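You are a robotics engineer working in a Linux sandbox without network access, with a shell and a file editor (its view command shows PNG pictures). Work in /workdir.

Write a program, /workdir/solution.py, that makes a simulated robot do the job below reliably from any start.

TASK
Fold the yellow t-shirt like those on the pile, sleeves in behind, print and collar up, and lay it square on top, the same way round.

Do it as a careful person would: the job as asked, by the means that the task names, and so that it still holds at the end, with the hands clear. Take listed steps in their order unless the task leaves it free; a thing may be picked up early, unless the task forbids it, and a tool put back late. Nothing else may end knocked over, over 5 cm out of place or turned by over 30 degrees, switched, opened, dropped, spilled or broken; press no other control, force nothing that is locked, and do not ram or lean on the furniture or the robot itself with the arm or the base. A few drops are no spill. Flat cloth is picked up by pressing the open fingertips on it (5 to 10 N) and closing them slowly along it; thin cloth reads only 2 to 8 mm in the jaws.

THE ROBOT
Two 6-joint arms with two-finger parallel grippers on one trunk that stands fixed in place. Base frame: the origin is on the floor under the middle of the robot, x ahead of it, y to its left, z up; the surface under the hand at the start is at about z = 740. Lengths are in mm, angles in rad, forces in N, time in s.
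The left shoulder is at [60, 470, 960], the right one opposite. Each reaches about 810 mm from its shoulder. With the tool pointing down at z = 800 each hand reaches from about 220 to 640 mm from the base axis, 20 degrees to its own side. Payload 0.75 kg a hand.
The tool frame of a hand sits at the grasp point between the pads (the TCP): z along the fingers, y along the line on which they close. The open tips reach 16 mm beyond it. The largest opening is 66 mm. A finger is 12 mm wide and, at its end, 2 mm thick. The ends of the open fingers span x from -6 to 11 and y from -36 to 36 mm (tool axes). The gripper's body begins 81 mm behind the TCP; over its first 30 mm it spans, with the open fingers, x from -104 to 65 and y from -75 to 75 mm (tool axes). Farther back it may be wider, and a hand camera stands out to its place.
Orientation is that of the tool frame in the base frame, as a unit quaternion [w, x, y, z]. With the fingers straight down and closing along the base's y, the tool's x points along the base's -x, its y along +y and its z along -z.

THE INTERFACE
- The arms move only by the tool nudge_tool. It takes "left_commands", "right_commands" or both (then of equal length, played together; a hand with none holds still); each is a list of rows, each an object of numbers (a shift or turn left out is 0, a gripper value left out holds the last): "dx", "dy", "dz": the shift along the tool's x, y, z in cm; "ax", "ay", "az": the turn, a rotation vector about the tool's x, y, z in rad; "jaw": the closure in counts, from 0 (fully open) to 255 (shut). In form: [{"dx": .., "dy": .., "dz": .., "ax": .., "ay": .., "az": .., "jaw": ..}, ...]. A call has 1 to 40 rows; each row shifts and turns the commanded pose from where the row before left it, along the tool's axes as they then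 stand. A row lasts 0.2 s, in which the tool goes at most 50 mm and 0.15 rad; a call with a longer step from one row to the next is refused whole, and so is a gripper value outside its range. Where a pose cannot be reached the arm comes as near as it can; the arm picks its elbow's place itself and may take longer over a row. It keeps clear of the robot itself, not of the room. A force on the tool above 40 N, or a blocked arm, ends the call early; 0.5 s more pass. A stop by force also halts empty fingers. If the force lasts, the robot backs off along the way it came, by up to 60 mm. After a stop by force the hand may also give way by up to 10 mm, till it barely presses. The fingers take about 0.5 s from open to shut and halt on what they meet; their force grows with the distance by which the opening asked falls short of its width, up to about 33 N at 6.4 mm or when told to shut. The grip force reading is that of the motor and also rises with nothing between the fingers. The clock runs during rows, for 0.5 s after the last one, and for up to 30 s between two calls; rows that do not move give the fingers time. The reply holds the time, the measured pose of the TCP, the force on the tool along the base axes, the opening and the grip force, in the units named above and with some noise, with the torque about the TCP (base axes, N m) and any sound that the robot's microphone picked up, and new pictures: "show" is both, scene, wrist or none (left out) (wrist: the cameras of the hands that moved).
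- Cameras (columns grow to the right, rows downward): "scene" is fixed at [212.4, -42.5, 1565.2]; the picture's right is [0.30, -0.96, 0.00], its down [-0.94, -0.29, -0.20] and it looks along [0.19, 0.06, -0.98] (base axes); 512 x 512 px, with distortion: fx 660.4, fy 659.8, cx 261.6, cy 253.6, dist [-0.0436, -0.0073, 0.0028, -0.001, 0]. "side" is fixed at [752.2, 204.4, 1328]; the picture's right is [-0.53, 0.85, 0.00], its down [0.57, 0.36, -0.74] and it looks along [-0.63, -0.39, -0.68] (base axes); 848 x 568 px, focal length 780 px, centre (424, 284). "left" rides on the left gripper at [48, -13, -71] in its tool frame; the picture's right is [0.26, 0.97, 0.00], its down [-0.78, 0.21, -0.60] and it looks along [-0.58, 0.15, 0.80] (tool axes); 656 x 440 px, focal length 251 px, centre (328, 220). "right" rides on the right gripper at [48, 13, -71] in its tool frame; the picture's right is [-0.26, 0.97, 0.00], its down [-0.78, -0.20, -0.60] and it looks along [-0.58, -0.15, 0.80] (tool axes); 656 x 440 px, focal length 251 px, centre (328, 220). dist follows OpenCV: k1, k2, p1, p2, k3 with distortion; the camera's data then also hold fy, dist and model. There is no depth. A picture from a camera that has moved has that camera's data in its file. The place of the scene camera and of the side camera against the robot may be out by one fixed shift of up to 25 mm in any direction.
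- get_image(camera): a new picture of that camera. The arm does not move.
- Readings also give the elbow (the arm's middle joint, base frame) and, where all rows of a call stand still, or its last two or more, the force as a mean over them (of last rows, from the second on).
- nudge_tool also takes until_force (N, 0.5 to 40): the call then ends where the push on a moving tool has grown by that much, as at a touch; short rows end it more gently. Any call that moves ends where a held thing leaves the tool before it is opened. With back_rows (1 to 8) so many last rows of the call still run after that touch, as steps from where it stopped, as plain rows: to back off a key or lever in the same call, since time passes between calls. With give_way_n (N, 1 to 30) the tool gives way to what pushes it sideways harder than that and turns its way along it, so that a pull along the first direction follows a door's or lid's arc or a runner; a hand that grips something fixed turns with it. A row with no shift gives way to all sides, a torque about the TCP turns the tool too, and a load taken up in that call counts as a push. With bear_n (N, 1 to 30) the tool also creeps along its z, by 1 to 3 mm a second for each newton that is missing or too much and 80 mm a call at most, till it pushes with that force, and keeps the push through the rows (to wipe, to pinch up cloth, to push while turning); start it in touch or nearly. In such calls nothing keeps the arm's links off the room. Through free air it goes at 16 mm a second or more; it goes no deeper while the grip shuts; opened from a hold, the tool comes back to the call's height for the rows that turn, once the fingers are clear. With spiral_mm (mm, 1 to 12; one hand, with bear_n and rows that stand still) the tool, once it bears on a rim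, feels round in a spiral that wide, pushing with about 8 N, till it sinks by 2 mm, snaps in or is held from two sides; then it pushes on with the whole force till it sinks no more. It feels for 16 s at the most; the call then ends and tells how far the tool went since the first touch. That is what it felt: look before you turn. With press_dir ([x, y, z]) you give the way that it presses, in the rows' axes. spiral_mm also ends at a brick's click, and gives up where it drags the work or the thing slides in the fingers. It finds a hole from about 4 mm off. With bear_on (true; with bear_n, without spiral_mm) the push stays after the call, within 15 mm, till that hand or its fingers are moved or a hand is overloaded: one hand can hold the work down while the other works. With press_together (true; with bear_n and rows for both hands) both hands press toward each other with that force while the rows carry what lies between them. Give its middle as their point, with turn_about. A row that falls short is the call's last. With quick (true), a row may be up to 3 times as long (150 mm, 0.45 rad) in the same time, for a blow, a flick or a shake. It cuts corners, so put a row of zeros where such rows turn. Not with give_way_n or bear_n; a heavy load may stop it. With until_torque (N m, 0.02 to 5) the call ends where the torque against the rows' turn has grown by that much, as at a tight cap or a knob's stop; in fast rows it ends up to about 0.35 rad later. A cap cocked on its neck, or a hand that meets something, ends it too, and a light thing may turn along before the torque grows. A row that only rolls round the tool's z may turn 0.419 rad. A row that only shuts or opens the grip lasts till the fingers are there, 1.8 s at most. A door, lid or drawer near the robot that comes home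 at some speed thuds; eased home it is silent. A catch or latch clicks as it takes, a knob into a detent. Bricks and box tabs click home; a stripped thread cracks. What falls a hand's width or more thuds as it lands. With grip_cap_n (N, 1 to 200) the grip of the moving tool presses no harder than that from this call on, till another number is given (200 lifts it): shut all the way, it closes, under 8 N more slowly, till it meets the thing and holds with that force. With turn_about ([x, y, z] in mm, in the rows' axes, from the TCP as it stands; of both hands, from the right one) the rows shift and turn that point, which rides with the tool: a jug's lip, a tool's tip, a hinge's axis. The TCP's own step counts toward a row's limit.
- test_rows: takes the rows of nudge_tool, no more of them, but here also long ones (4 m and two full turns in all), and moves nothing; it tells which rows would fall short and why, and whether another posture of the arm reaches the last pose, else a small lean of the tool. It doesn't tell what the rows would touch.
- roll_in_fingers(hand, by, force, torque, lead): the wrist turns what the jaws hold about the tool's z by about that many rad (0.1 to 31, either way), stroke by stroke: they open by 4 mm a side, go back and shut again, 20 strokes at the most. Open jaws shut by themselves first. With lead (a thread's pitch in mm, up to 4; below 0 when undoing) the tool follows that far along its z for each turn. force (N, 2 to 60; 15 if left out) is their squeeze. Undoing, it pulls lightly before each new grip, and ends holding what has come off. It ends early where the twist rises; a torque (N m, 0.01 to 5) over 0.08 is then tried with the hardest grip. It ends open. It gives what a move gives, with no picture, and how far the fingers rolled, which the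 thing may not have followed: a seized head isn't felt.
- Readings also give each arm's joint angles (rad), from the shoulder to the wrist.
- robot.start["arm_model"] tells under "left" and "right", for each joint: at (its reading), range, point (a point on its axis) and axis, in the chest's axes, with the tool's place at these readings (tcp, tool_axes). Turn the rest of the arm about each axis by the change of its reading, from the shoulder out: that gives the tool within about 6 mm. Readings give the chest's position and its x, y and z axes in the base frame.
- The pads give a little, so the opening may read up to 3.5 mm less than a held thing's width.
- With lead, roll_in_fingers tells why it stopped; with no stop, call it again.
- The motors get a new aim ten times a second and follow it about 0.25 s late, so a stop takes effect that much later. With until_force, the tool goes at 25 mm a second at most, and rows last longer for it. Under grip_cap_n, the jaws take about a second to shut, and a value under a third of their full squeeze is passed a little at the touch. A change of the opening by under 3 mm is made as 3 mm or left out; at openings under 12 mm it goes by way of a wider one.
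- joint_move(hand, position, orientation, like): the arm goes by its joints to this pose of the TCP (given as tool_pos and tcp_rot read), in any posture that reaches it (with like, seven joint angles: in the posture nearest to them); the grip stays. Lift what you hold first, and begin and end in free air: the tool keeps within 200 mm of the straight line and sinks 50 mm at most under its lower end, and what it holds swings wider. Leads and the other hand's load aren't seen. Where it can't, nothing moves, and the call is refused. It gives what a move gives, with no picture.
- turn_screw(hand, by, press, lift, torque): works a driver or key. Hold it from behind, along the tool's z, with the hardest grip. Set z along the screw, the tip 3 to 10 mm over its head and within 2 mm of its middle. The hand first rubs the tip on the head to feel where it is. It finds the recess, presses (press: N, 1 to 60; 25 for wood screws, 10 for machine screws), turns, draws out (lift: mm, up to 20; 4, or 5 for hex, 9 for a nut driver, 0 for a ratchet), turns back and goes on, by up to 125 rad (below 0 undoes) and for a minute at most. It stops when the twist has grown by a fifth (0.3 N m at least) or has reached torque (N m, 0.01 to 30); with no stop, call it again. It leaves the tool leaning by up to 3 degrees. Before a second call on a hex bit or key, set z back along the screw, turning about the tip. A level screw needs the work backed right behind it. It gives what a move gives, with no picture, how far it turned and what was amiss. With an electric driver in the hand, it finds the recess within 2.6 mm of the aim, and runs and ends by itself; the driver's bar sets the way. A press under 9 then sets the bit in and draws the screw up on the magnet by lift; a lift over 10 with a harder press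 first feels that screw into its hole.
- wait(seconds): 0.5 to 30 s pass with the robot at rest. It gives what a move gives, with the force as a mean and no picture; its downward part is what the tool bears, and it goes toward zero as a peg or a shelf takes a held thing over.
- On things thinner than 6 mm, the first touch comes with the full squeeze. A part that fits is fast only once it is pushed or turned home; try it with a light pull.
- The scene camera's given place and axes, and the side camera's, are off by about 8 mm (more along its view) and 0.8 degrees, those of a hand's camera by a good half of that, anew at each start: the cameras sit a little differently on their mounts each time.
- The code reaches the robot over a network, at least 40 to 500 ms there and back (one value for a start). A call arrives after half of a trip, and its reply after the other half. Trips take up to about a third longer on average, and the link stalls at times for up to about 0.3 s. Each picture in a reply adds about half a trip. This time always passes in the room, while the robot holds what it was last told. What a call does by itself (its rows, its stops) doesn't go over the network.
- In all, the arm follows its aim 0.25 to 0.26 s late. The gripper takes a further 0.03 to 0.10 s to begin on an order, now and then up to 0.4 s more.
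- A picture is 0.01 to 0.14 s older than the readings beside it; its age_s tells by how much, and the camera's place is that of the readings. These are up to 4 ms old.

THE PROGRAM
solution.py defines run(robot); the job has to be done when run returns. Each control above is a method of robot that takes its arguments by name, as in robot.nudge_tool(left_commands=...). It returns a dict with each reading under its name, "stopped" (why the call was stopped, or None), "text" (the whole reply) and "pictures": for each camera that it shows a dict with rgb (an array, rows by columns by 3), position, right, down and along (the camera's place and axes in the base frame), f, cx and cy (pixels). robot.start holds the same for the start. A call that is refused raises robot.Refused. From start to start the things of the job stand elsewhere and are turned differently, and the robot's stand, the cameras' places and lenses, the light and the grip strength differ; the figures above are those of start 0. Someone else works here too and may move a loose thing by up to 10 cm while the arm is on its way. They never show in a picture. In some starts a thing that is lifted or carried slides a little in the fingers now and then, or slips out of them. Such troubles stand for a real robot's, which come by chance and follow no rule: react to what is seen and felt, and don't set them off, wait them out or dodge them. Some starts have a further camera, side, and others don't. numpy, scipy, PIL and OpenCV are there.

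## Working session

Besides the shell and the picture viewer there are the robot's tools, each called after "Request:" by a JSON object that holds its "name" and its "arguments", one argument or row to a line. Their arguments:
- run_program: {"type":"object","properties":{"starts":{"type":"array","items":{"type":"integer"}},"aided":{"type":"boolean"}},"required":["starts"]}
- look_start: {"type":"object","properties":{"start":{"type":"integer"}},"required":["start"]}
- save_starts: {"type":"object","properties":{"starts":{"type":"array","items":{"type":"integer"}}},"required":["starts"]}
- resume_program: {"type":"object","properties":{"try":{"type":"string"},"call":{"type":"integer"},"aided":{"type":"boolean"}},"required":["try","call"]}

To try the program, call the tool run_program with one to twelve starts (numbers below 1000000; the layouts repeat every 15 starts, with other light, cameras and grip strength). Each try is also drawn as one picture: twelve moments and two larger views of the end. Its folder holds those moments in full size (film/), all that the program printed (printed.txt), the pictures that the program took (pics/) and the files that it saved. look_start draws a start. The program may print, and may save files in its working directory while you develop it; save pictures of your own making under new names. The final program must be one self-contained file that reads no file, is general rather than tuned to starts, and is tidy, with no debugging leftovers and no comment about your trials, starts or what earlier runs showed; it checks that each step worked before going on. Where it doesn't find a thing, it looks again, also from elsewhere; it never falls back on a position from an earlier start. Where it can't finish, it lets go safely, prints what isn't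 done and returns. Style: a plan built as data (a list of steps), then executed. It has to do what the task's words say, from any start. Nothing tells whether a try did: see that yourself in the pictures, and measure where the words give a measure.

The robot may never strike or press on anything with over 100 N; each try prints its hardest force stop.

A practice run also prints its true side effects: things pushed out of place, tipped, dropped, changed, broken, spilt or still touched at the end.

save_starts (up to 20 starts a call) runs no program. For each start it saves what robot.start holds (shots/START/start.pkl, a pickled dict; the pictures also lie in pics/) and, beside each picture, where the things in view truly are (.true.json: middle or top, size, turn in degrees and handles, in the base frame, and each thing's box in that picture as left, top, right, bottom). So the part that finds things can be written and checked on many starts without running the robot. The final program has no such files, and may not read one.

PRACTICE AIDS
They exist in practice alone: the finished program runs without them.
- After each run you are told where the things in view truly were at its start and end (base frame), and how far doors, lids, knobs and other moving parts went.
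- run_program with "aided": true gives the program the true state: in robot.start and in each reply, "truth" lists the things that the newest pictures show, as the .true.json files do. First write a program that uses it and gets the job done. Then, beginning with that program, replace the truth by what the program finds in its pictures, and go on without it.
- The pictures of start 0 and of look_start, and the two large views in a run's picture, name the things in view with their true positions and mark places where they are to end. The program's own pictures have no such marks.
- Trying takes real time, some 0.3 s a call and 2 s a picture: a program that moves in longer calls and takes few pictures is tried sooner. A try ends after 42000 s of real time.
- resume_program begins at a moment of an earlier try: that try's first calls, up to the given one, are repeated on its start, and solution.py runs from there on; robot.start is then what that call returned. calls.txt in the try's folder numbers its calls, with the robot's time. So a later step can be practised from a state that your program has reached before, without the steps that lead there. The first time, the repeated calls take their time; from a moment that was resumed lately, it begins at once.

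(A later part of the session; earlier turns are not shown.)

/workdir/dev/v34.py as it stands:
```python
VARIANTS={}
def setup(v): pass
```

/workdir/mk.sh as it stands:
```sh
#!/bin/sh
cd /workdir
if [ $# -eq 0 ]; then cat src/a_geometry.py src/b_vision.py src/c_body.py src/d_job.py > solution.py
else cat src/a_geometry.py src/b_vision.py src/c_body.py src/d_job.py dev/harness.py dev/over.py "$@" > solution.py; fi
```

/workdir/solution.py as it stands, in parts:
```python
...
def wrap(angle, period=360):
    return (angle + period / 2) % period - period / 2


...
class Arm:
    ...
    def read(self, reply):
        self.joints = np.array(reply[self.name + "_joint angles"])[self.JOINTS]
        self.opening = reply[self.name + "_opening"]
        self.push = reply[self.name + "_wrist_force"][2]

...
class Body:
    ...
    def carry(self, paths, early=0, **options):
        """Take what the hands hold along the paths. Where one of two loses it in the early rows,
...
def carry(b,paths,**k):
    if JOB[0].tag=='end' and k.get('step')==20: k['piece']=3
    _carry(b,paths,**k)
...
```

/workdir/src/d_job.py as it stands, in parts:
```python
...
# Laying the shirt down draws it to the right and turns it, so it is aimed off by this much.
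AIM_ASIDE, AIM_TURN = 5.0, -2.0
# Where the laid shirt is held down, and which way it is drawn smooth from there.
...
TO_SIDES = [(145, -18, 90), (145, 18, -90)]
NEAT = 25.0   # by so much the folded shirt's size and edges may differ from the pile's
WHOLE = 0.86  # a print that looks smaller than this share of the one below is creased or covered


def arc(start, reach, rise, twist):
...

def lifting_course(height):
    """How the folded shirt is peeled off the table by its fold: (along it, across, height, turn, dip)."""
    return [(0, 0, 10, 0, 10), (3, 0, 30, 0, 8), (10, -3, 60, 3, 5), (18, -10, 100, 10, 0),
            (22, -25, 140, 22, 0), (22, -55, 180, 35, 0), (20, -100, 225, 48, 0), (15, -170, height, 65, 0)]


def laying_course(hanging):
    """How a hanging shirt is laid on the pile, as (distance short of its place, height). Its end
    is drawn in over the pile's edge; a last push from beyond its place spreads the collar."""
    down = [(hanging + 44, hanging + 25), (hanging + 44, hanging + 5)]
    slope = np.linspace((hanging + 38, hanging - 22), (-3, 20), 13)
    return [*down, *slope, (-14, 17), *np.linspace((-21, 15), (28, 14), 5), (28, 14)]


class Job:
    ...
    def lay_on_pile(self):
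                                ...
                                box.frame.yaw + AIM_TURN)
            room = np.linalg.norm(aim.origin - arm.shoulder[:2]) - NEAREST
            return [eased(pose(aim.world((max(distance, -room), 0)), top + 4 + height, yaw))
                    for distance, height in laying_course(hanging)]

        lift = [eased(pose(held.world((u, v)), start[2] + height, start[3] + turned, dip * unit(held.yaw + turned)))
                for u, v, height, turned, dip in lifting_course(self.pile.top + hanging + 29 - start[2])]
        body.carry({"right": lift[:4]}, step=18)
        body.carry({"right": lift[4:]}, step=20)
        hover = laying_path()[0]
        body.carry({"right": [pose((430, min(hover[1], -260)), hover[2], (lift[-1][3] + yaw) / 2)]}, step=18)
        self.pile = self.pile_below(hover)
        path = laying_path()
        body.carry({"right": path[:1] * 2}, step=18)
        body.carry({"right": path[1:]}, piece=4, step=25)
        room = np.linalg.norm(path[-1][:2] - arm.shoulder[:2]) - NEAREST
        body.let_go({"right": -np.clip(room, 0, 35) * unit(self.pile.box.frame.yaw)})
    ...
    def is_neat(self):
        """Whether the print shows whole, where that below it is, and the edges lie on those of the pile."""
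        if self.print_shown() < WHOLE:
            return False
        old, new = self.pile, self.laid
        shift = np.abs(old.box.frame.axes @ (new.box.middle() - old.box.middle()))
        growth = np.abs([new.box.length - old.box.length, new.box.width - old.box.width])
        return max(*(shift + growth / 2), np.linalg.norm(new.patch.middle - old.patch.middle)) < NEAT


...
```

```bash
cd /workdir && cat dev/harness.py dev/judge.py; for s in 465 468 470; do grep HANG runs/042_start$s/log.txt | head -20; done
```

```text
# ======== dev harness
import pickle, time, traceback
np.set_printoptions(precision=1,suppress=True,linewidth=220)
LOG=open('log.txt','w')
def log(*a): print(*a,file=LOG,flush=True)
LAYOUT={(450,47):0,(427,-38):1,(441,-34):2,(462,154):3,(470,106):4,(414,-38):5,(427,-68):6,(436,70):7,(439,106):8,(429,23):9,(447,139):10,(459,93):11,(437,91):12,(431,71):13,(462,153):14}
def layout(robot):
    c=np.array(robot.start['truth'][0]['centre'][:2]); return LAYOUT[min(LAYOUT,key=lambda k:np.linalg.norm(c-k))]
class Spy:
    def __init__(s,robot): s.r=robot; s.start=robot.start; s.Refused=robot.Refused; s.calls=0; s.truth=robot.start.get('truth'); s.last=robot.start; s.n=0
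    def __getattr__(s,k):
        def f(**kw):
            s.calls+=1; r=getattr(s.r,k)(**kw)
            if r.get('truth'): s.truth=r['truth']
            if k!='get_image': s.last=r
            return r
        return f
_play=Body.play
def play(self,paths,openings=None,**o):
    who=[f.name for f in traceback.extract_stack()[-5:-1] if f.name not in('<dictcomp>','run')]
    try: _play(self,paths,openings,**o)
    except Trouble as e: log('   !!',e); print('!!',who[-3:],str(e)[:90]); raise
    finally:
        l=self.robot.last
        if 'travel' not in who or max(np.abs(self.actual(h)-self.aim(h))[:3].max() for h in paths)>14 and who[-1]=='hold':
            log(f"#{self.robot.calls} t={l['time_s']:.0f} w={time.time()%10000:.0f}",'>'.join(who[-3:]),' | '.join(f"{h[0]} {self.actual(h)} e{(self.actual(h)-self.aim(h))[:3]} Fz{l[h+'_wrist_force'][2]} o{l[h+'_opening']}" for h in paths))
Body.play=play
def save(b,tag,rgb):
    b.robot.n+=1; cv2.imwrite(f's{b.robot.n:02d}_{tag}.jpg',rgb[:,:,::-1],[1,92])
def snap(b,tag,*cams):
    for c in cams:
        if c in b.mounts: save(b,tag+'_'+c,b.view(c).rgb)
def mosaic(views,centre,r,z=CLOTH,step=1.0):
    t=np.arange(r,-r,-step); Y,X=np.meshgrid(centre[1]+t,centre[0]+t); P=np.dstack([X,Y,np.full_like(X,z)]); best=np.zeros(X.shape); out=np.zeros(X.shape+(3,),np.uint8)
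    for v in views:
        px=v.pixels(P).astype(np.float32); ok=cv2.remap((1-v.hidden).astype(np.float32),px,None,1)>.99; d=v.placed()[0]-P
        w=ok*(d[...,2]/np.linalg.norm(d,axis=-1))*(2 if v.name=='scene' else 1); k=w>best; out[k]=cv2.remap(v.rgb,px,None,1)[k]; best=np.maximum(best,w)
    return out
def show(b,tag,views,centre,r=330,polys=(),z=CLOTH,m=None):
    im=mosaic(views,centre,r,z); f=lambda xy:np.round(np.c_[centre[1]+r-xy[:,1],centre[0]+r-xy[:,0]]).astype(np.int32)
    for p in polys: cv2.polylines(im,[f(np.array(p))],True,(0,255,255),1)
    if m is not None:
        for x,y in f(m.edge())[::2]: cv2.circle(im,(int(x),int(y)),0,(255,0,0),-1)
    save(b,tag,im)
def dump(b,tag,views,**extra):
    vs=[]
    for v in views:
        d=dict(v.__dict__); d['rgb']=cv2.imencode('.jpg',v.rgb,[1,95])[1]; d['hidden']=cv2.imencode('.png',v.hidden)[1]; d['arm']=None; del d['yellow'],d['purple']; vs.append(d)
    pickle.dump(dict(views=vs,arms={h:dict(a.__dict__) for h,a in b.arms.items()},mounts=b.mounts,calls=b.robot.calls,truth=b.robot.truth,**extra),open(tag+'.pkl','wb'))
def tlog(b,tag,F=None):
    t=[t for t in b.robot.truth or [] if t['name']=='yellow t-shirt']
    if t:
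        t=t[0]; P=np.array(t['own_corners']+[t['neck']]) if 'own_corners' in t else None
        log('TRUTH',tag,'calls',b.robot.calls,{k:v for k,v in t.items() if k not in('name','own_corners','corners','neck')},None if P is None else (np.c_[F.local(P),P[:,2]] if F else P).round().tolist())
def pano(b,tag,pile,top,h=300):
    R='right'; arm=b.arms[R]; c=pile.middle(); vs=[]
    for t in (-18,-2,14,30):
        p=pose((0,0),0,90,t*unit(90)); p[:3]=np.r_[c,top+h]-axes_of(p)@np.array([48,13,-71-TIP]); b.travel({R:arm.eased(p)}); vs.append(b.view(R))
    show(b,tag,vs,c,180,[pile.frame.world(pile.polygon())],z=top+12); return vs
"""judge.py run: measure unaided tries from their own pictures (joints rebuilt from the cameras' places)"""
import sys,glob,json,pickle,os
exec(open('/workdir/dev/n2.py').read().split("if __name__=='__main__':\n  ims")[0])
sys.path.insert(0,'/workdir/dev'); import util
S0=util.load(0)
def rebuild(d,state=False):
    arms={h:Arm(h,S0) for h in HANDS}; cam={}
    for h,a in arms.items():
        p,R=a.forward(a.joints)[:2]; c=S0['pictures'][h]; cam[h]=(R.T@(c['position']-p),R.T@np.array([c['right'],c['down'],c['along']]).T)
    files=sorted(glob.glob(d+'/pics/*.png')); names=sorted({f.split('_')[-1][:-4] for f in files}); mounts={n:np.zeros(6) for n in names}
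    def pic(f):
        c=json.load(open(f[:-3]+'json')); c['rgb']=cv2.imread(f)[:,:,::-1].copy(); return c
    def place(h,c):
        R=np.array([c['right'],c['down'],c['along']]).T@cam[h][1].T; R=Rotation.from_matrix(R).as_matrix(); p=c['position']-R@cam[h][0]; f=R[:,2]
        tilt=np.degrees(np.arccos(np.clip(-f[2],-1,1)))*unit(heading(f)); tip=p+16*f; a=arms[h]; o=a.offsets; a.offsets=np.zeros(6)
        goal=pose(tip,tip[2],a.yaw_near(tip,heading(turn([-tilt[1],tilt[0],0])@-R[:,0]),360),tilt)
        for q in np.linspace(a.actual(),goal,8): a.joints=a.joints_for(q,a.joints)
        a.offsets=o
    files=[f for f in files if '/000_' not in f]; n=lambda f:f.split('_')[-1][:-4]; views=[]; k=0; pairs=0
    while pairs<9:
        group=[files[k],files[k+1]]; k+=2; pairs+=1
        while n(files[k]) not in HANDS: group.append(files[k]); k+=1
        P=[pic(f) for f in group]
        for f,c in zip(group[:2],P): place(n(f),c)
        views+=[View(n(f),c,arms,mounts[n(f)]) for f,c in zip(group,P)]
    first=views[:6+len(names)-2]
    fr,ag=calibrate(views,arms,mounts,Map(first,(440,40),460,step=4).search(SHIRT,range(-180,180,4)))
    place('left',dict(position=np.array(pic(files[0])['position']),**{k:pic(files[0])[k] for k in('right','down','along')}))
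    def rv(fs):
        out=[]
        for f in fs: c=pic(f); place('right',c); out.append(View('right',c,{'right':arms['right']},mounts['right']))
        return out
    j=max(i for i,f in enumerate(files) if n(f)=='scene')
    if state:
        k=max(i for i in range(j-8) if n(files[i])=='scene')-2; views=[]
        while k<j-8:
            group=[files[k],files[k+1]]; k+=2
            while n(files[k]) not in HANDS: group.append(files[k]); k+=1
            P=[pic(f) for f in group]
            for f,c in zip(group[:2],P): place(n(f),c)
            views+=[View(n(f),c,arms,mounts[n(f)]) for f,c in zip(group,P)]
        calls=[int(l.split()[0]) for l in open(d+'/calls.txt') if 'get_image' in l]
        return views,rv(files[j-8:j-1]),arms,mounts,calls[j-2]
    before=rv(files[j-8:j-1]); after=rv(files[-7:]); return before,after,ag
def mosaic(views,F,z,r=150):
    t=np.arange(r,-r,-1.); V,U=np.meshgrid(t,t+114); P=np.dstack([F.world(np.stack([U,V],-1)),np.full(U.shape,z)]); best=np.zeros(U.shape); out=np.zeros(U.shape+(3,),np.uint8)
    for v in views:
        px=v.pixels(P).astype(np.float32); ok=cv2.remap((1-v.hidden).astype(np.float32),px,None,1)>.99; d=v.placed()[0]-P
        w=ok*(d[...,2]/np.linalg.norm(d,axis=-1)); k=w>best; out[k]=cv2.remap(v.rgb,px,None,1)[k]; best=np.maximum(best,w)
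    return out[:,:,::-1].copy()
def one(d):
    s=d.split('start')[-1]; before,after,ag=rebuild(d)
    patch=Map(before[:3],(400,-400),330,800).print_patch(); old=pile_in(before,patch.middle); new=pile_in(after,patch.middle); F=old.box.frame
    o=hull(after,F,old.top+18,old.top+26); lab=cv2.connectedComponents(o.astype(np.uint8))[1]; o=lab==lab[150,140]
    ext=lambda r:(np.flatnonzero(r)[[0,-1]] if r.any() else np.array([0,0])); U=ext(o.any(1))-40; Vv=ext(o.any(0))-140
    txt=f"{s} pile {old.box.length:.0f}x{old.box.width:.0f} shirt u {U} v {Vv} size {np.ptp(U)}x{np.ptp(Vv)} "+' '.join('%d:%d..%d'%(u,*(ext(o[u+40])-140)) for u in (30,110,190))+(' print %.2f off %s turn %.0f'%(new.patch.area/old.patch.area,F.local(new.patch.middle)-F.local(old.patch.middle),wrap(new.box.frame.yaw-F.yaw)) if new else ' None')
    im=mosaic(after,F,old.top+26); cv2.rectangle(im,(150-95,150-115),(150+95,150+114),(255,255,0),1); cv2.putText(im,s,(3,14),0,.5,(255,255,255),1)
    pickle.dump((before,after,old),open(d+'/judge.pkl','wb')) if 0 else None
    return txt,im
if __name__=='__main__':
    from multiprocessing import Pool
    cv2.setNumThreads(1)
    ds=[d for r in sys.argv[1].split(',') for d in sorted(glob.glob(f'/workdir/runs/{r}_start*'))]
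    with Pool(2) as p: R=p.map(one,ds)
    for t,_ in R: print(t)
    ims=[i for _,i in R]
    while len(ims)%4: ims.append(ims[0]*0)
    cv2.imwrite('/workdir/tmp/m.png',np.vstack([np.hstack(ims[k:k+4]) for k in range(0,len(ims),4)]))
HANG [422, 18, 748, -94] [[-158, 28, -3], [-153, -22, -4], [-80, 41, -2], [-68, -41, 4], [-160, 0, -6], [-51, 0, 5]]
HANG [417, 6, 779, -94] [[-158, 18, -34], [-150, -33, -35], [-80, 34, -34], [-63, -44, -27], [-158, -10, -37], [-50, -4, -18]]
HANG [401, 19, 846, -95] [[-109, 33, -101], [-109, -18, -102], [-37, 38, -81], [-37, -37, -64], [-113, 6, -104], [-27, 0, -48]]
HANG [339, 27, 925, -94] [[-40, 19, -158], [-10, -22, -159], [-16, 34, -88], [-6, -37, -73], [6, 4, -168], [-5, -1, -59]]
HANG [322, -16, 984, -85] [[-42, 15, -160], [3, -18, -160], [-15, 33, -90], [-1, -35, -74], [29, 5, -165], [-3, -1, -59]]
HANG [359, -150, 1001, -45] [[-41, 16, -161], [4, -18, -162], [-11, 33, -91], [-1, -33, -74], [30, 3, -166], [-2, 0, -60]]
HANG [427, -412, 996, 27] [[-27, 18, -166], [12, -18, -163], [-4, 33, -92], [4, -31, -74], [37, 0, -166], [2, 1, -61]]
HANG [542, -449, 1007, 98] [[-26, 22, -166], [13, -17, -165], [-3, 32, -91], [8, -31, -74], [37, -1, -166], [6, -1, -61]]
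HANG [544, -449, 1007, 98] [[-31, 25, -166], [5, -15, -166], [-4, 31, -92], [5, -31, -75], [33, 1, -167], [4, -1, -61]]
HANG [544, -413, 999, 98] [[-33, 26, -166], [5, -14, -166], [-5, 31, -91], [5, -32, -74], [34, 3, -166], [4, -1, -61]]
HANG [544, -414, 996, 98] [[-30, 23, -167], [5, -16, -166], [-5, 31, -91], [5, -31, -75], [33, 0, -167], [3, 0, -61]]
HANG [502, -416, 920, 98] [[8, 24, -148], [31, -41, -157], [11, 30, -91], [13, -35, -72], [54, -2, -162], [14, -4, -57]]
HANG [430, -426, 888, 98] [[94, 32, -124], [108, -40, -109], [64, 31, -57], [46, -38, -51], [134, -2, -101], [42, -2, -40]]
HANG [362, -439, 842, 99] [[148, 41, -41], [147, -43, -30], [78, 36, -10], [58, -37, -27], [159, -2, -37], [55, 0, -13]]
HANG [312, -448, 818, 99] [[155, 47, -11], [157, -37, -5], [80, 40, 15], [64, -36, -4], [161, 3, -7], [57, 2, 3]]
HANG [347, -445, 812, 99] [[131, 51, -6], [135, -39, -2], [62, 44, 20], [50, -40, 0], [138, 4, -6], [42, 2, 9]]
HANG [358, -444, 813, 98] [[129, 52, -7], [134, -38, -3], [60, 44, 19], [50, -40, 0], [138, 5, -9], [41, 2, 8]]
HANG [412, 20, 748, -88] [[-156, 54, -2], [-145, -42, -2], [-54, 36, 0], [-72, -42, 3], [-156, 9, -6], [-46, 6, 5]]
HANG [409, 8, 783, -88] [[-158, 41, -36], [-142, -53, -37], [-54, 31, -35], [-68, -50, -33], [-156, -4, -41], [-46, -1, -21]]
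HANG [387, 16, 842, -89] [[-115, 53, -96], [-108, -42, -96], [-26, 34, -65], [-42, -43, -76], [-118, 9, -100], [-24, 3, -50]]
HANG [329, 20, 925, -88] [[-19, 29, -175], [-19, -27, -171], [4, 21, -75], [-13, -31, -91], [-50, 17, -167], [3, 3, -67]]
HANG [318, -21, 985, -79] [[1, 22, -185], [-21, -32, -179], [14, 13, -75], [-18, -28, -90], [-24, 13, -173], [1, 3, -70]]
HANG [366, -153, 1010, -39] [[10, 21, -187], [-11, -36, -185], [19, 11, -76], [-12, -30, -92], [-17, 12, -175], [7, 1, -72]]
HANG [427, -362, 1008, 20] [[17, 9, -190], [6, -57, -193], [21, 0, -78], [-16, -41, -93], [-10, -2, -179], [8, -8, -74]]
HANG [566, -394, 1017, 80] [[15, 8, -191], [-2, -58, -197], [16, -3, -80], [-24, -43, -95], [-11, -6, -181], [1, -10, -77]]
HANG [570, -393, 1016, 80] [[2, 6, -192], [-21, -58, -196], [10, -4, -81], [-32, -43, -93], [-26, -8, -179], [-4, -11, -77]]
HANG [570, -364, 1007, 80] [[4, 7, -192], [-19, -57, -196], [12, -4, -80], [-32, -43, -93], [-22, -6, -179], [-3, -10, -76]]
HANG [570, -358, 1008, 80] [[9, 10, -193], [-13, -55, -198], [14, -3, -81], [-29, -43, -95], [-19, -2, -180], [-1, -10, -77]]
HANG [529, -350, 927, 80] [[37, 14, -184], [6, -65, -159], [27, -3, -77], [-12, -50, -94], [11, -16, -162], [13, -12, -72]]
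HANG [453, -339, 891, 79] [[119, 23, -131], [85, -67, -122], [64, 2, -39], [44, -48, -72], [105, -23, -124], [46, -9, -49]]
HANG [384, -324, 849, 80] [[163, 27, -43], [141, -83, -45], [66, 5, -6], [66, -55, -42], [150, -10, -57], [57, -10, -21]]
HANG [329, -317, 819, 80] [[168, 20, -2], [152, -77, -8], [64, 3, 19], [80, -55, -12], [161, -4, -13], [62, -9, 3]]
HANG [368, -324, 818, 80] [[144, 38, -7], [121, -86, -14], [52, 10, 16], [57, -60, -10], [127, -4, -14], [45, -9, 3]]
HANG [377, -325, 817, 80] [[142, 38, -6], [113, -87, -13], [50, 9, 17], [54, -62, -8], [119, -5, -13], [43, -11, 4]]
HANG [407, 30, 744, -94] [[-160, 23, 0], [-117, -42, 6], [-80, 30, 6], [-86, -39, 6], [-176, 11, -2], [-58, 3, 8]]
HANG [405, 20, 780, -94] [[-162, 12, -36], [-114, -50, -31], [-80, 22, -29], [-83, -45, -30], [-176, 0, -38], [-57, -2, -20]]
HANG [381, 30, 840, -94] [[-123, 19, -96], [-79, -45, -89], [-56, 26, -67], [-52, -41, -76], [-137, 7, -98], [-34, 0, -51]]
HANG [323, 39, 919, -93] [[-39, 12, -166], [-24, -42, -131], [-16, 21, -88], [-12, -42, -92], [-32, -3, -177], [-1, -2, -69]]
HANG [307, -3, 981, -84] [[-33, 13, -177], [-18, -37, -140], [-9, 15, -90], [-7, -32, -96], [31, 14, -183], [2, 0, -72]]
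HANG [343, -136, 1018, -44] [[-38, 13, -181], [-20, -39, -146], [-7, 14, -91], [-4, -30, -97], [35, 12, -183], [1, 1, -73]]
HANG [427, -473, 1016, 23] [[-33, 25, -192], [-17, -41, -148], [-3, 10, -91], [-3, -29, -97], [42, 4, -180], [2, 0, -73]]
HANG [483, -509, 1020, 90] [[-39, 25, -193], [-18, -37, -149], [0, 13, -91], [-1, -25, -97], [45, 9, -180], [1, 2, -73]]
HANG [483, -509, 1021, 91] [[-41, 27, -194], [-23, -33, -150], [-1, 13, -92], [-4, -24, -98], [42, 9, -182], [0, 2, -74]]
HANG [484, -479, 1011, 91] [[-43, 43, -194], [-23, -28, -150], [-1, 16, -91], [-4, -20, -98], [46, 19, -179], [-1, 6, -73]]
HANG [483, -477, 1010, 91] [[-47, 32, -195], [-23, -32, -150], [-3, 14, -92], [-4, -22, -98], [40, 10, -182], [-2, 4, -74]]
HANG [438, -473, 945, 91] [[4, 25, -147], [-4, -34, -135], [9, 19, -93], [1, -24, -99], [56, 9, -178], [9, 5, -72]]
HANG [362, -472, 894, 91] [[81, 22, -98], [69, -39, -85], [63, 22, -63], [58, -37, -68], [126, 9, -126], [43, 4, -50]]
HANG [286, -475, 844, 91] [[156, 39, -49], [120, -39, -34], [83, 31, -14], [84, -37, -19], [170, 12, -41], [62, 7, -17]]
HANG [237, -476, 816, 91] [[173, 33, -7], [135, -48, -5], [83, 27, 13], [85, -38, 2], [175, 2, 4], [67, 5, 4]]
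HANG [267, -476, 811, 91] [[150, 38, -7], [117, -51, -4], [72, 25, 19], [71, -43, 11], [157, 12, 1], [53, 4, 8]]
HANG [279, -476, 813, 91] [[146, 38, -9], [113, -52, -6], [71, 24, 17], [70, -43, 9], [152, 8, 1], [51, 3, 6]]
```

```bash
cd /workdir && grep -E "^pile|CHECK|box|patch|TRUTH" runs/042_start470/log.txt | tail -32; grep -h "TRUTH mid" runs/04[012]*/log.txt | grep -o "lies_open': [0-9.]*" | sort | uniq -c; python3 -c "
import cv2,numpy as np
d='runs/042_start470/'
ims=[cv2.resize(cv2.imread(d+f),(480,480)) for f in ('s06_half.jpg','s07_end.jpg','s08_mid.jpg')]+[cv2.resize(cv2.imread(d+'s10_low.jpg'),(716,480))]
cv2.imwrite('tmp/m.png',np.hstack(ims))"
```

```text
CHECK back True (array([501.6,  25.4]), 2.8) [441.5 189.8  34.5]
TRUTH back calls 194 {'centre': [506.0, 24.0, 748.0], 'top_z': 778.0, 'lies_open': 0.55} [[-0.0, -22.0, 758.0], [28.0, 43.0, 757.0], [323.0, -28.0, 752.0], [337.0, 35.0, 760.0], [422.0, -24.0, 742.0]]
  box [233.8 201.8  -7.1]
CHECK half True (array([477.2,  21.3]), -4.2) [233.8 201.8  -7.1]
TRUTH half calls 223 {'centre': [461.0, 21.0, 751.0], 'top_z': 782.0, 'lies_open': 0.31} [[206.0, -19.0, 744.0], [160.0, 46.0, 750.0], [125.0, -27.0, 750.0], [129.0, 42.0, 749.0], [220.0, -7.0, 742.0]]
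  patch Patch(middle=array([ 283.3, -475.3]), area=np.float64(4636.0), turn=np.float64(1.186189979846206))
  patch Patch(middle=array([ 283.9, -475.3]), area=np.float64(4820.0), turn=np.float64(1.4647281016034839))
  box [220.5 179.1  17.7]
CHECK pile2 True (array([477.2,  21.3]), -4.2) [233.8 201.8  -7.1]
pile [ 321.2 -476.9] 2.3 [220.5 179.1  17.7] 795 Patch(middle=array([ 283.9, -475.3]), area=np.float64(4820.0), turn=np.float64(1.4647281016034839))
PILETRUTH [([323.0, -476.0, 792.0], -89.0), ([336.0, -476.0, 771.0], -88.0), ([328.0, -472.0, 750.0], -90.0)]
  box [233.9 201.8  -7.1]
  patch Patch(middle=array([ 284.2, -473.8]), area=np.float64(4700.0), turn=np.float64(1.5709889433251285))
TRUTH F2 calls 267 {'centre': [330.0, -473.0, 819.0], 'top_z': 865.0, 'lies_open': 0.25} [[215.0, 37.0, 804.0], [179.0, -53.0, 807.0], [139.0, 25.0, 830.0], [136.0, -42.0, 822.0], [219.0, 6.0, 814.0]]
  patch Patch(middle=array([ 325.5, -463.1]), area=np.float64(4600.0), turn=np.float64(2.614537160311941))
  patch Patch(middle=array([ 312.8, -462.1]), area=np.float64(3616.0), turn=np.float64(5.1698006258949345))
  box [214.5 197.2  81.2]
TRUTH end calls 291 {'centre': [326.0, -473.0, 819.0], 'top_z': 868.0, 'lies_open': 0.27} [[215.0, 38.0, 804.0], [179.0, -53.0, 807.0], [138.0, 25.0, 830.0], [135.0, -41.0, 823.0], [220.0, 7.0, 813.0]]
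PILETRUTH [([323.0, -476.0, 792.0], -89.0), ([336.0, -476.0, 771.0], -88.0), ([328.0, -472.0, 750.0], -90.0)]
CHECK end True (array([477.2,  21.3]), -4.2) [233.9 201.8  -7.1]
  patch Patch(middle=array([ 319.6, -473.9]), area=np.float64(5852.0), turn=np.float64(1.6940745786014804))
  patch Patch(middle=array([ 309., -472.]), area=np.float64(4764.0), turn=np.float64(2.1143578587828107))
  box [221.7 202.2 -20.3]
TRUTH mid calls 347 {'centre': [320.0, -479.0, 814.0], 'top_z': 839.0, 'lies_open': 0.32} [[215.0, 38.0, 804.0], [179.0, -53.0, 807.0], [137.0, 25.0, 831.0], [135.0, -42.0, 823.0], [221.0, 7.0, 813.0]]
PILETRUTH [([323.0, -476.0, 792.0], -89.0), ([336.0, -476.0, 771.0], -88.0), ([328.0, -472.0, 750.0], -90.0)]
CHECK mid True (array([477.2,  21.3]), -4.2) [233.9 201.8  -7.1]
TRUTH neat calls 355 {'centre': [320.0, -479.0, 814.0], 'top_z': 839.0, 'lies_open': 0.32} [[215.0, 38.0, 804.0], [179.0, -53.0, 807.0], [137.0, 25.0, 831.0], [135.0, -42.0, 823.0], [221.0, 7.0, 813.0]]
PILETRUTH [([323.0, -476.0, 792.0], -89.0), ([336.0, -476.0, 771.0], -88.0), ([328.0, -472.0, 750.0], -90.0)]
CHECK neat False (array([477.2,  21.3]), -4.2) [233.9 201.8  -7.1]
TRUTH neat calls 365 {'centre': [320.0, -479.0, 814.0], 'top_z': 839.0, 'lies_open': 0.32} [[215.0, 38.0, 804.0], [179.0, -53.0, 807.0], [137.0, 25.0, 831.0], [135.0, -42.0, 823.0], [221.0, 7.0, 813.0]]
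PILETRUTH [([323.0, -476.0, 792.0], -89.0), ([336.0, -476.0, 771.0], -88.0), ([328.0, -472.0, 750.0], -90.0)]
CHECK neat False (array([477.2,  21.3]), -4.2) [233.9 201.8  -7.1]
      3 lies_open': 0.26
     16 lies_open': 0.27
      7 lies_open': 0.28
      6 lies_open': 0.29
      3 lies_open': 0.31
      1 lies_open': 0.32
```

View /workdir/tmp/m.png

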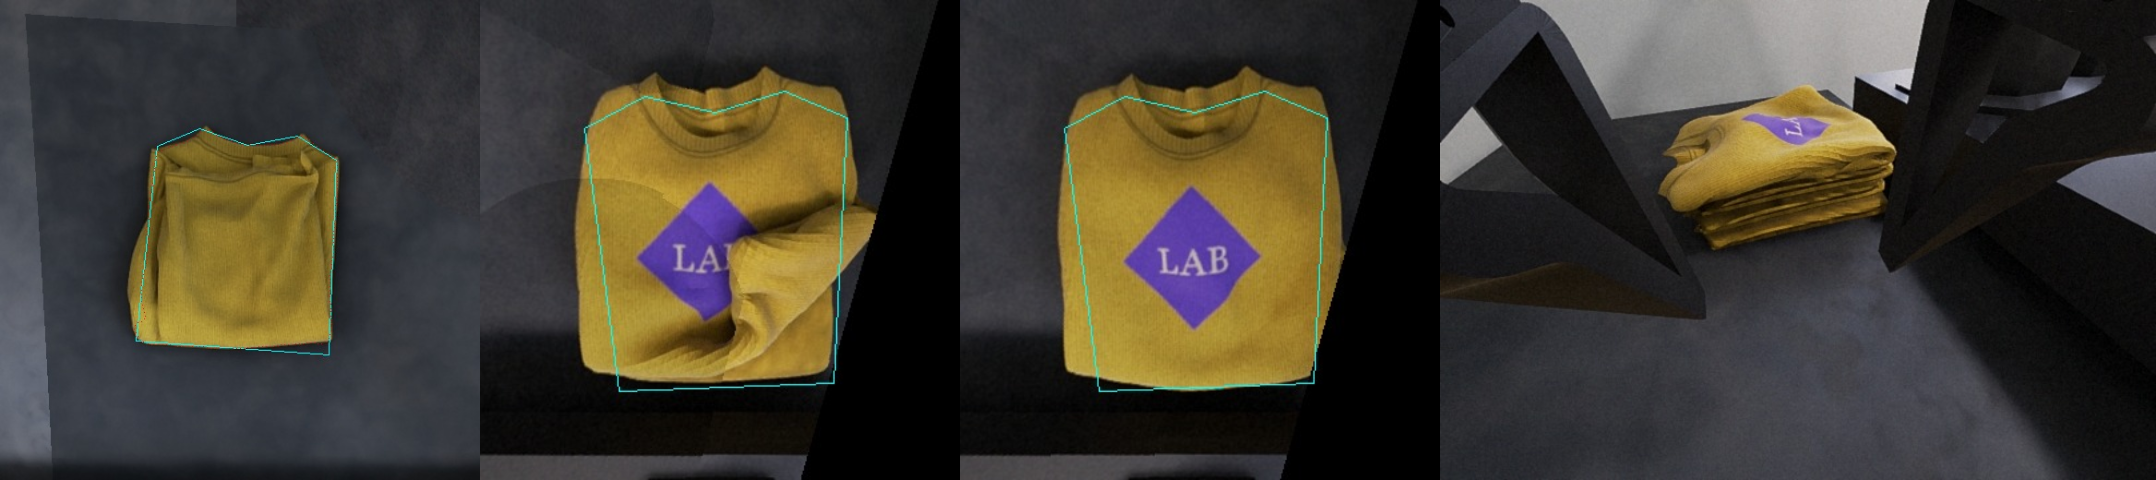

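```bash
cd /workdir && cp -r src src_v4 && python3 - <<'E'
p='src/d_job.py'; s=open(p).read()
a=s.index('def lifting_course'); b=s.index('def laying_course')
s=s[:a]+'''def lifting_course(height):
    """How the folded shirt is lifted by its fold, as (along it, across, height, turn, dip). It is
    drawn straight until it hangs free, which keeps its sides folded in."""
    return [(0, 0, 10, 0, 10), (0, 0, 30, 0, 8), (-5, 0, 60, 0, 5), (-25, 0, 100, 0, 0), (-55, 0, 140, 0, 0),
            (-85, 0, 175, 0, 0), (-100, 0, 205, 0, 0), (-100, -5, 215, 0, 0), (-95, -45, 230, 10, 0),
            (-50, -170, height, 50, 0)]


'''+s[b:]
s=s.replace('body.carry({"right": lift[4:]}, step=20)','body.carry({"right": lift[4:]}, piece=3, step=20)')
s=s.replace('AIM_ASIDE, AIM_TURN = 5.0, -2.0','AIM_ASIDE, AIM_TURN = 5.0, -3.5')
s=s.replace('''NEAT = 25.0   # by so much the folded shirt's size and edges may differ from the pile's
WHOLE = 0.86  # a print that looks smaller than this share of the one below is creased or covered
''','''NEAT = 25.0    # by so much the folded shirt's size and edges may differ from the pile's
SQUARE = 10.0  # and by so much it may be turned against the pile
WHOLE = 0.86   # a print that looks smaller than this share of the one below is creased or covered
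''')
s=s.replace('''"""Whether the print shows whole, where that below it is, and the edges lie on those of the pile."""''','''"""Whether the print shows whole and square, and the edges lie on those of the pile."""''')
s=s.replace('''return max(*(shift + growth / 2), np.linalg.norm(new.patch.middle - old.patch.middle)) < NEAT''','''return max(shift + growth / 2) < NEAT and abs(wrap(new.patch.turn - old.patch.turn, 90)) < SQUARE''')
open(p,'w').write(s)
E
diff src_v4/d_job.py src/d_job.py; ./mk.sh dev/v34.py && NW=6 OMP_NUM_THREADS=1 timeout 550 python3 dev/fake.py 5 2>&1 | tail -8; ./mk.sh; cp solution.py tmp/clean_b.py; python3 -c "import ast;ast.parse(open('solution.py').read())"
```

```text
14c14
< AIM_ASIDE, AIM_TURN = 5.0, -2.0
---
> AIM_ASIDE, AIM_TURN = 5.0, -3.5
18,19c18,20
< NEAT = 25.0   # by so much the folded shirt's size and edges may differ from the pile's
< WHOLE = 0.86  # a print that looks smaller than this share of the one below is creased or covered
---
> NEAT = 25.0    # by so much the folded shirt's size and edges may differ from the pile's
> SQUARE = 10.0  # and by so much it may be turned against the pile
> WHOLE = 0.86   # a print that looks smaller than this share of the one below is creased or covered
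44,46c45,49
<     """How the folded shirt is peeled off the table by its fold: (along it, across, height, turn, dip)."""
<     return [(0, 0, 10, 0, 10), (3, 0, 30, 0, 8), (10, -3, 60, 3, 5), (18, -10, 100, 10, 0),
<             (22, -25, 140, 22, 0), (22, -55, 180, 35, 0), (20, -100, 225, 48, 0), (15, -170, height, 65, 0)]
---
>     """How the folded shirt is lifted by its fold, as (along it, across, height, turn, dip). It is
>     drawn straight until it hangs free, which keeps its sides folded in."""
>     return [(0, 0, 10, 0, 10), (0, 0, 30, 0, 8), (-5, 0, 60, 0, 5), (-25, 0, 100, 0, 0), (-55, 0, 140, 0, 0),
>             (-85, 0, 175, 0, 0), (-100, 0, 205, 0, 0), (-100, -5, 215, 0, 0), (-95, -45, 230, 10, 0),
>             (-50, -170, height, 50, 0)]
345c348
<         body.carry({"right": lift[4:]}, step=20)
---
>         body.carry({"right": lift[4:]}, piece=3, step=20)
386c389
<         """Whether the print shows whole, where that below it is, and the edges lie on those of the pile."""
---
>         """Whether the print shows whole and square, and the edges lie on those of the pile."""
392c395
<         return max(*(shift + growth / 2), np.linalg.norm(new.patch.middle - old.patch.middle)) < NEAT
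---
>         return max(shift + growth / 2) < NEAT and abs(wrap(new.patch.turn - old.patch.turn, 90)) < SQUARE
5 time 412 warnings 4
    ('left', 'short', 7, ((570.0), (250.0), (820.0), (-120.0), (-0.0), (0.0)))
    ('right', 'short', 13, ((560.0), (-70.0), (770.0), (90.0), (-0.0), (20.0)))
    ('right', 'short', 8, ((550.0), (-70.0), (770.0), (90.0), (-0.0), (20.0)))
    ('right', 'short', 8, ((560.0), (-70.0), (780.0), (90.0), (0.0), (20.0)))
```

Request:
{"name": "run_program", "arguments": {
  "starts": [480,481,482,483,484,485,486,487,488,489,490,491]
}}

```text
start 480: the program ran to its end; ended at 476 s after 335 calls; force stops 0; side effects: none; picture: runs/043_start480/film.png
truly, at the start (base frame, mm): yellow t-shirt middle [450.0, 47.0, 742.0], its own corners (two of the hem, then the upper outer ends) [[217.0, -118.0, 742.0], [220.0, 215.0, 742.0], [567.0, 298.0, 743.0], [563.0, -207.0, 743.0]], the middle of its top edge [653.0, 45.0, 742.0], 100% lying open; folded yellow t-shirt middle [393.0, -441.0, 792.0], turned -79.0 degrees; folded yellow t-shirt middle [405.0, -435.0, 771.0], turned -78.0 degrees; folded yellow t-shirt middle [398.0, -431.0, 750.0], turned -81.0 degrees
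truly, at the end (base frame, mm): yellow t-shirt middle [392.0, -440.0, 817.0], its own corners (two of the hem, then the upper outer ends) [[478.0, -394.0, 807.0], [478.0, -480.0, 811.0], [414.0, -408.0, 830.0], [426.0, -476.0, 826.0]], the middle of its top edge [493.0, -417.0, 811.0], 27% lying open; folded yellow t-shirt middle [393.0, -441.0, 792.0], turned -79.0 degrees; folded yellow t-shirt middle [405.0, -435.0, 771.0], turned -78.0 degrees; folded yellow t-shirt middle [398.0, -431.0, 750.0], turned -81.0 degrees

start 481: the program ran to its end; ended at 491 s after 331 calls; force stops 0; side effects: none; picture: runs/043_start481/film.png
truly, at the start (base frame, mm): yellow t-shirt middle [427.0, -38.0, 742.0], its own corners (two of the hem, then the upper outer ends) [[200.0, -210.0, 742.0], [192.0, 123.0, 742.0], [536.0, 217.0, 743.0], [548.0, -288.0, 743.0]], the middle of its top edge [630.0, -33.0, 742.0], 100% lying open; folded yellow t-shirt middle [373.0, -454.0, 792.0], turned -113.0 degrees; folded yellow t-shirt middle [380.0, -459.0, 771.0], turned -112.0 degrees; folded yellow t-shirt middle [376.0, -449.0, 750.0], turned -114.0 degrees
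truly, at the end (base frame, mm): yellow t-shirt middle [357.0, -442.0, 816.0], its own corners (two of the hem, then the upper outer ends) [[477.0, -427.0, 814.0], [418.0, -526.0, 804.0], [401.0, -429.0, 831.0], [360.0, -490.0, 817.0]], the middle of its top edge [461.0, -484.0, 804.0], 28% lying open; folded yellow t-shirt middle [373.0, -454.0, 792.0], turned -113.0 degrees; folded yellow t-shirt middle [380.0, -459.0, 771.0], turned -112.0 degrees; folded yellow t-shirt middle [376.0, -449.0, 750.0], turned -114.0 degrees

start 482: the program ran to its end; ended at 543 s after 334 calls; force stops 0; side effects: none; picture: runs/043_start482/film.png
truly, at the start (base frame, mm): yellow t-shirt middle [441.0, -34.0, 742.0], its own corners (two of the hem, then the upper outer ends) [[199.0, -184.0, 742.0], [221.0, 148.0, 742.0], [573.0, 210.0, 743.0], [538.0, -293.0, 743.0]], the middle of its top edge [643.0, -47.0, 742.0], 100% lying open; folded yellow t-shirt middle [368.0, -488.0, 792.0], turned -88.0 degrees; folded yellow t-shirt middle [380.0, -488.0, 771.0], turned -87.0 degrees; folded yellow t-shirt middle [373.0, -484.0, 750.0], turned -89.0 degrees
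truly, at the end (base frame, mm): yellow t-shirt middle [365.0, -478.0, 815.0], its own corners (two of the hem, then the upper outer ends) [[445.0, -445.0, 806.0], [460.0, -492.0, 811.0], [399.0, -434.0, 828.0], [396.0, -515.0, 814.0]], the middle of its top edge [480.0, -455.0, 812.0], 27% lying open; folded yellow t-shirt middle [367.0, -488.0, 792.0], turned -88.0 degrees; folded yellow t-shirt middle [380.0, -488.0, 771.0], turned -87.0 degrees; folded yellow t-shirt middle [373.0, -484.0, 750.0], turned -89.0 degrees

start 483: the program ran to its end; ended at 492 s after 332 calls; force stops 0; side effects: none; picture: runs/043_start483/film.png
truly, at the start (base frame, mm): yellow t-shirt middle [462.0, 153.0, 742.0], its own corners (two of the hem, then the upper outer ends) [[279.0, -65.0, 742.0], [196.0, 257.0, 742.0], [511.0, 426.0, 743.0], [636.0, -63.0, 743.0]], the middle of its top edge [658.0, 204.0, 742.0], 100% lying open; folded yellow t-shirt middle [412.0, -341.0, 792.0], turned -100.0 degrees; folded yellow t-shirt middle [421.0, -351.0, 771.0], turned -99.0 degrees; folded yellow t-shirt middle [416.0, -345.0, 750.0], turned -101.0 degrees
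truly, at the end (base frame, mm): yellow t-shirt middle [394.0, -337.0, 816.0], its own corners (two of the hem, then the upper outer ends) [[509.0, -303.0, 812.0], [461.0, -398.0, 804.0], [436.0, -315.0, 834.0], [411.0, -378.0, 822.0]], the middle of its top edge [502.0, -354.0, 804.0], 27% lying open; folded yellow t-shirt middle [412.0, -341.0, 792.0], turned -100.0 degrees; folded yellow t-shirt middle [421.0, -351.0, 771.0], turned -99.0 degrees; folded yellow t-shirt middle [416.0, -345.0, 750.0], turned -101.0 degrees

start 484: the program ran to its end; ended at 445 s after 325 calls; force stops 0; side effects: none; picture: runs/043_start484/film.png
truly, at the start (base frame, mm): yellow t-shirt middle [470.0, 106.0, 742.0], its own corners (two of the hem, then the upper outer ends) [[233.0, -53.0, 742.0], [244.0, 280.0, 742.0], [593.0, 354.0, 743.0], [576.0, -150.0, 743.0]], the middle of its top edge [673.0, 99.0, 742.0], 100% lying open; folded yellow t-shirt middle [351.0, -304.0, 792.0], turned -88.0 degrees; folded yellow t-shirt middle [364.0, -303.0, 771.0], turned -87.0 degrees; folded yellow t-shirt middle [357.0, -300.0, 750.0], turned -89.0 degrees
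truly, at the end (base frame, mm): yellow t-shirt middle [337.0, -310.0, 815.0], its own corners (two of the hem, then the upper outer ends) [[441.0, -229.0, 811.0], [437.0, -352.0, 809.0], [373.0, -266.0, 828.0], [357.0, -360.0, 812.0]], the middle of its top edge [449.0, -300.0, 804.0], 28% lying open; folded yellow t-shirt middle [351.0, -304.0, 792.0], turned -88.0 degrees; folded yellow t-shirt middle [364.0, -303.0, 771.0], turned -87.0 degrees; folded yellow t-shirt middle [357.0, -300.0, 750.0], turned -89.0 degrees

start 485: the program ran to its end; ended at 612 s after 330 calls; force stops 0; side effects: none; picture: runs/043_start485/film.png
truly, at the start (base frame, mm): yellow t-shirt middle [414.0, -38.0, 742.0], its own corners (two of the hem, then the upper outer ends) [[180.0, -201.0, 742.0], [185.0, 132.0, 742.0], [533.0, 212.0, 743.0], [525.0, -292.0, 743.0]], the middle of its top edge [617.0, -41.0, 742.0], 100% lying open; folded yellow t-shirt middle [323.0, -475.0, 792.0], turned -89.0 degrees; folded yellow t-shirt middle [336.0, -475.0, 771.0], turned -88.0 degrees; folded yellow t-shirt middle [328.0, -472.0, 750.0], turned -90.0 degrees
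truly, at the end (base frame, mm): yellow t-shirt middle [323.0, -478.0, 816.0], its own corners (two of the hem, then the upper outer ends) [[406.0, -418.0, 804.0], [407.0, -513.0, 818.0], [354.0, -440.0, 829.0], [339.0, -525.0, 813.0]], the middle of its top edge [418.0, -470.0, 804.0], 27% lying open; folded yellow t-shirt middle [323.0, -476.0, 792.0], turned -89.0 degrees; folded yellow t-shirt middle [336.0, -475.0, 771.0], turned -88.0 degrees; folded yellow t-shirt middle [328.0, -472.0, 750.0], turned -90.0 degrees

start 486: the program ran to its end; ended at 471 s after 332 calls; force stops 0; side effects: none; picture: runs/043_start486/film.png
truly, at the start (base frame, mm): yellow t-shirt middle [427.0, -68.0, 742.0], its own corners (two of the hem, then the upper outer ends) [[196.0, -235.0, 742.0], [195.0, 98.0, 742.0], [542.0, 184.0, 743.0], [542.0, -320.0, 743.0]], the middle of its top edge [630.0, -68.0, 742.0], 100% lying open; folded yellow t-shirt middle [437.0, -528.0, 792.0], turned -115.0 degrees; folded yellow t-shirt middle [443.0, -531.0, 771.0], turned -114.0 degrees; folded yellow t-shirt middle [440.0, -522.0, 750.0], turned -117.0 degrees
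truly, at the end (base frame, mm): yellow t-shirt middle [423.0, -519.0, 814.0], its own corners (two of the hem, then the upper outer ends) [[537.0, -537.0, 808.0], [509.0, -584.0, 807.0], [463.0, -506.0, 826.0], [424.0, -568.0, 813.0]], the middle of its top edge [521.0, -568.0, 815.0], 27% lying open; folded yellow t-shirt middle [436.0, -528.0, 792.0], turned -115.0 degrees; folded yellow t-shirt middle [443.0, -531.0, 771.0], turned -114.0 degrees; folded yellow t-shirt middle [440.0, -522.0, 750.0], turned -117.0 degrees

start 487: the program ran to its end; ended at 458 s after 344 calls; force stops 0; side effects: none; picture: runs/043_start487/film.png
truly, at the start (base frame, mm): yellow t-shirt middle [436.0, 70.0, 742.0], its own corners (two of the hem, then the upper outer ends) [[205.0, -97.0, 742.0], [204.0, 236.0, 742.0], [550.0, 323.0, 743.0], [552.0, -182.0, 743.0]], the middle of its top edge [639.0, 71.0, 742.0], 100% lying open; folded yellow t-shirt middle [334.0, -373.0, 792.0], turned -111.0 degrees; folded yellow t-shirt middle [342.0, -379.0, 771.0], turned -110.0 degrees; folded yellow t-shirt middle [338.0, -370.0, 750.0], turned -113.0 degrees
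truly, at the end (base frame, mm): yellow t-shirt middle [322.0, -364.0, 817.0], its own corners (two of the hem, then the upper outer ends) [[426.0, -364.0, 806.0], [378.0, -435.0, 820.0], [369.0, -340.0, 829.0], [340.0, -414.0, 834.0]], the middle of its top edge [417.0, -417.0, 808.0], 26% lying open; folded yellow t-shirt middle [334.0, -373.0, 792.0], turned -111.0 degrees; folded yellow t-shirt middle [342.0, -379.0, 771.0], turned -110.0 degrees; folded yellow t-shirt middle [338.0, -370.0, 750.0], turned -113.0 degrees

start 488: the program ran to its end; ended at 492 s after 352 calls; force stops 0; side effects: none; picture: runs/043_start488/film.png
truly, at the start (base frame, mm): yellow t-shirt middle [439.0, 106.0, 742.0], its own corners (two of the hem, then the upper outer ends) [[205.0, -57.0, 742.0], [211.0, 276.0, 742.0], [559.0, 356.0, 743.0], [549.0, -149.0, 743.0]], the middle of its top edge [642.0, 102.0, 742.0], 100% lying open; folded yellow t-shirt middle [465.0, -332.0, 792.0], turned -69.0 degrees; folded yellow t-shirt middle [476.0, -333.0, 771.0], turned -68.0 degrees; folded yellow t-shirt middle [469.0, -328.0, 750.0], turned -70.0 degrees
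truly, at the end (base frame, mm): yellow t-shirt middle [454.0, -337.0, 816.0], its own corners (two of the hem, then the upper outer ends) [[544.0, -268.0, 817.0], [570.0, -353.0, 808.0], [466.0, -288.0, 834.0], [484.0, -371.0, 811.0]], the middle of its top edge [556.0, -299.0, 810.0], 27% lying open; folded yellow t-shirt middle [465.0, -333.0, 792.0], turned -69.0 degrees; folded yellow t-shirt middle [476.0, -333.0, 771.0], turned -68.0 degrees; folded yellow t-shirt middle [469.0, -328.0, 750.0], turned -70.0 degrees

start 489: the program ran to its end; ended at 723 s after 369 calls; force stops 0; side effects: none; picture: runs/043_start489/film.png
truly, at the start (base frame, mm): yellow t-shirt middle [429.0, 23.0, 742.0], its own corners (two of the hem, then the upper outer ends) [[181.0, -117.0, 742.0], [217.0, 214.0, 742.0], [569.0, 261.0, 742.0], [515.0, -240.0, 743.0]], the middle of its top edge [631.0, 1.0, 742.0], 100% lying open; folded yellow t-shirt middle [339.0, -400.0, 792.0], turned -69.0 degrees; folded yellow t-shirt middle [350.0, -401.0, 771.0], turned -68.0 degrees; folded yellow t-shirt middle [342.0, -396.0, 750.0], turned -70.0 degrees
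truly, at the end (base frame, mm): yellow t-shirt middle [330.0, -402.0, 816.0], its own corners (two of the hem, then the upper outer ends) [[407.0, -330.0, 807.0], [420.0, -400.0, 808.0], [355.0, -359.0, 833.0], [357.0, -435.0, 821.0]], the middle of its top edge [431.0, -360.0, 804.0], 27% lying open; folded yellow t-shirt middle [339.0, -400.0, 792.0], turned -69.0 degrees; folded yellow t-shirt middle [350.0, -401.0, 771.0], turned -68.0 degrees; folded yellow t-shirt middle [342.0, -396.0, 750.0], turned -70.0 degrees
Broke off the step 'fold the far side and sleeve in': the cloth slipped out of the fingers.

start 490: the program ran to its end; ended at 468 s after 343 calls; force stops 0; side effects: none; picture: runs/043_start490/film.png
truly, at the start (base frame, mm): yellow t-shirt middle [447.0, 139.0, 742.0], its own corners (two of the hem, then the upper outer ends) [[228.0, -43.0, 742.0], [204.0, 289.0, 742.0], [544.0, 399.0, 743.0], [580.0, -104.0, 743.0]], the middle of its top edge [649.0, 154.0, 742.0], 100% lying open; folded yellow t-shirt middle [399.0, -294.0, 792.0], turned -95.0 degrees; folded yellow t-shirt middle [409.0, -300.0, 771.0], turned -94.0 degrees; folded yellow t-shirt middle [403.0, -296.0, 750.0], turned -96.0 degrees
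truly, at the end (base frame, mm): yellow t-shirt middle [389.0, -296.0, 816.0], its own corners (two of the hem, then the upper outer ends) [[496.0, -266.0, 811.0], [485.0, -347.0, 809.0], [417.0, -256.0, 832.0], [409.0, -340.0, 814.0]], the middle of its top edge [499.0, -308.0, 806.0], 27% lying open; folded yellow t-shirt middle [399.0, -294.0, 792.0], turned -95.0 degrees; folded yellow t-shirt middle [409.0, -300.0, 771.0], turned -94.0 degrees; folded yellow t-shirt middle [403.0, -296.0, 750.0], turned -96.0 degrees

start 491: the program ran to its end; ended at 453 s after 328 calls; force stops 0; side effects: none; picture: runs/043_start491/film.png
truly, at the start (base frame, mm): yellow t-shirt middle [459.0, 93.0, 742.0], its own corners (two of the hem, then the upper outer ends) [[229.0, -75.0, 742.0], [227.0, 258.0, 742.0], [572.0, 346.0, 743.0], [576.0, -159.0, 743.0]], the middle of its top edge [662.0, 94.0, 742.0], 100% lying open; folded yellow t-shirt middle [421.0, -396.0, 792.0], turned -105.0 degrees; folded yellow t-shirt middle [430.0, -405.0, 771.0], turned -103.0 degrees; folded yellow t-shirt middle [425.0, -396.0, 750.0], turned -106.0 degrees
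truly, at the end (base frame, mm): yellow t-shirt middle [413.0, -391.0, 816.0], its own corners (two of the hem, then the upper outer ends) [[518.0, -374.0, 804.0], [502.0, -462.0, 810.0], [456.0, -367.0, 829.0], [421.0, -439.0, 813.0]], the middle of its top edge [521.0, -419.0, 811.0], 26% lying open; folded yellow t-shirt middle [421.0, -396.0, 792.0], turned -105.0 degrees; folded yellow t-shirt middle [430.0, -405.0, 771.0], turned -103.0 degrees; folded yellow t-shirt middle [425.0, -396.0, 750.0], turned -106.0 degrees
```

```bash
cd /workdir && OMP_NUM_THREADS=1 timeout 570 python3 dev/judge.py 043
```

```text
480 pile 222x179 shirt u [  9 228] v [-96  96] size 219x192 30:-96..91 110:-92..95 190:-89..87 print 1.02 off [18.8 -4.8] turn 2
481 pile 223x181 shirt u [-11 215] v [-94 100] size 226x194 30:-91..97 110:-93..99 190:-89..91 print 0.98 off [ 3.1 -0.6] turn -1
482 pile 222x179 shirt u [  7 229] v [-93 105] size 222x198 30:-89..99 110:-82..104 190:-77..99 print 0.96 off [24.7  4.6] turn 3
483 pile 222x179 shirt u [ -8 220] v [-98  97] size 228x195 30:-96..97 110:-95..92 190:-85..79 print 0.97 off [ 7.6 -6.8] turn -1
484 pile 223x181 shirt u [ -9 223] v [-105   91] size 232x196 30:-98..90 110:-102..91 190:-101..85 print 0.97 off [ 4.8 -8.8] turn -1
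485 pile 219x179 shirt u [  5 222] v [-100   94] size 217x194 30:-96..92 110:-96..92 190:-96..86 print 0.98 off [21.6 -4.8] turn -2
486 pile 222x176 shirt u [ -4 222] v [-94  94] size 226x188 30:-94..92 110:-92..93 190:-84..88 print 0.97 off [-2.3 -5.6] turn 0
487 pile 222x182 shirt u [ -3 220] v [-90  98] size 223x188 30:-89..96 110:-86..92 190:-81..84 print 1.00 off [11.3 -5. ] turn -1
488 pile 222x179 shirt u [ -3 225] v [-97  92] size 228x189 30:-95..90 110:-94..90 190:-94..77 print 0.98 off [ 5.6 -2.3] turn -1
489 pile 222x178 shirt u [  0 222] v [-97  97] size 222x194 30:-97..92 110:-91..95 190:-88..86 print 1.00 off [12.4 -4.6] turn 0
490 pile 222x180 shirt u [  1 222] v [-101   91] size 221x192 30:-99..89 110:-100..90 190:-95..79 print 0.97 off [ 10.6 -10.2] turn -1
491 pile 222x182 shirt u [  2 228] v [-93  99] size 226x192 30:-90..98 110:-92..91 190:-90..82 print 0.93 off [10.5 -3.2] turn -4
```

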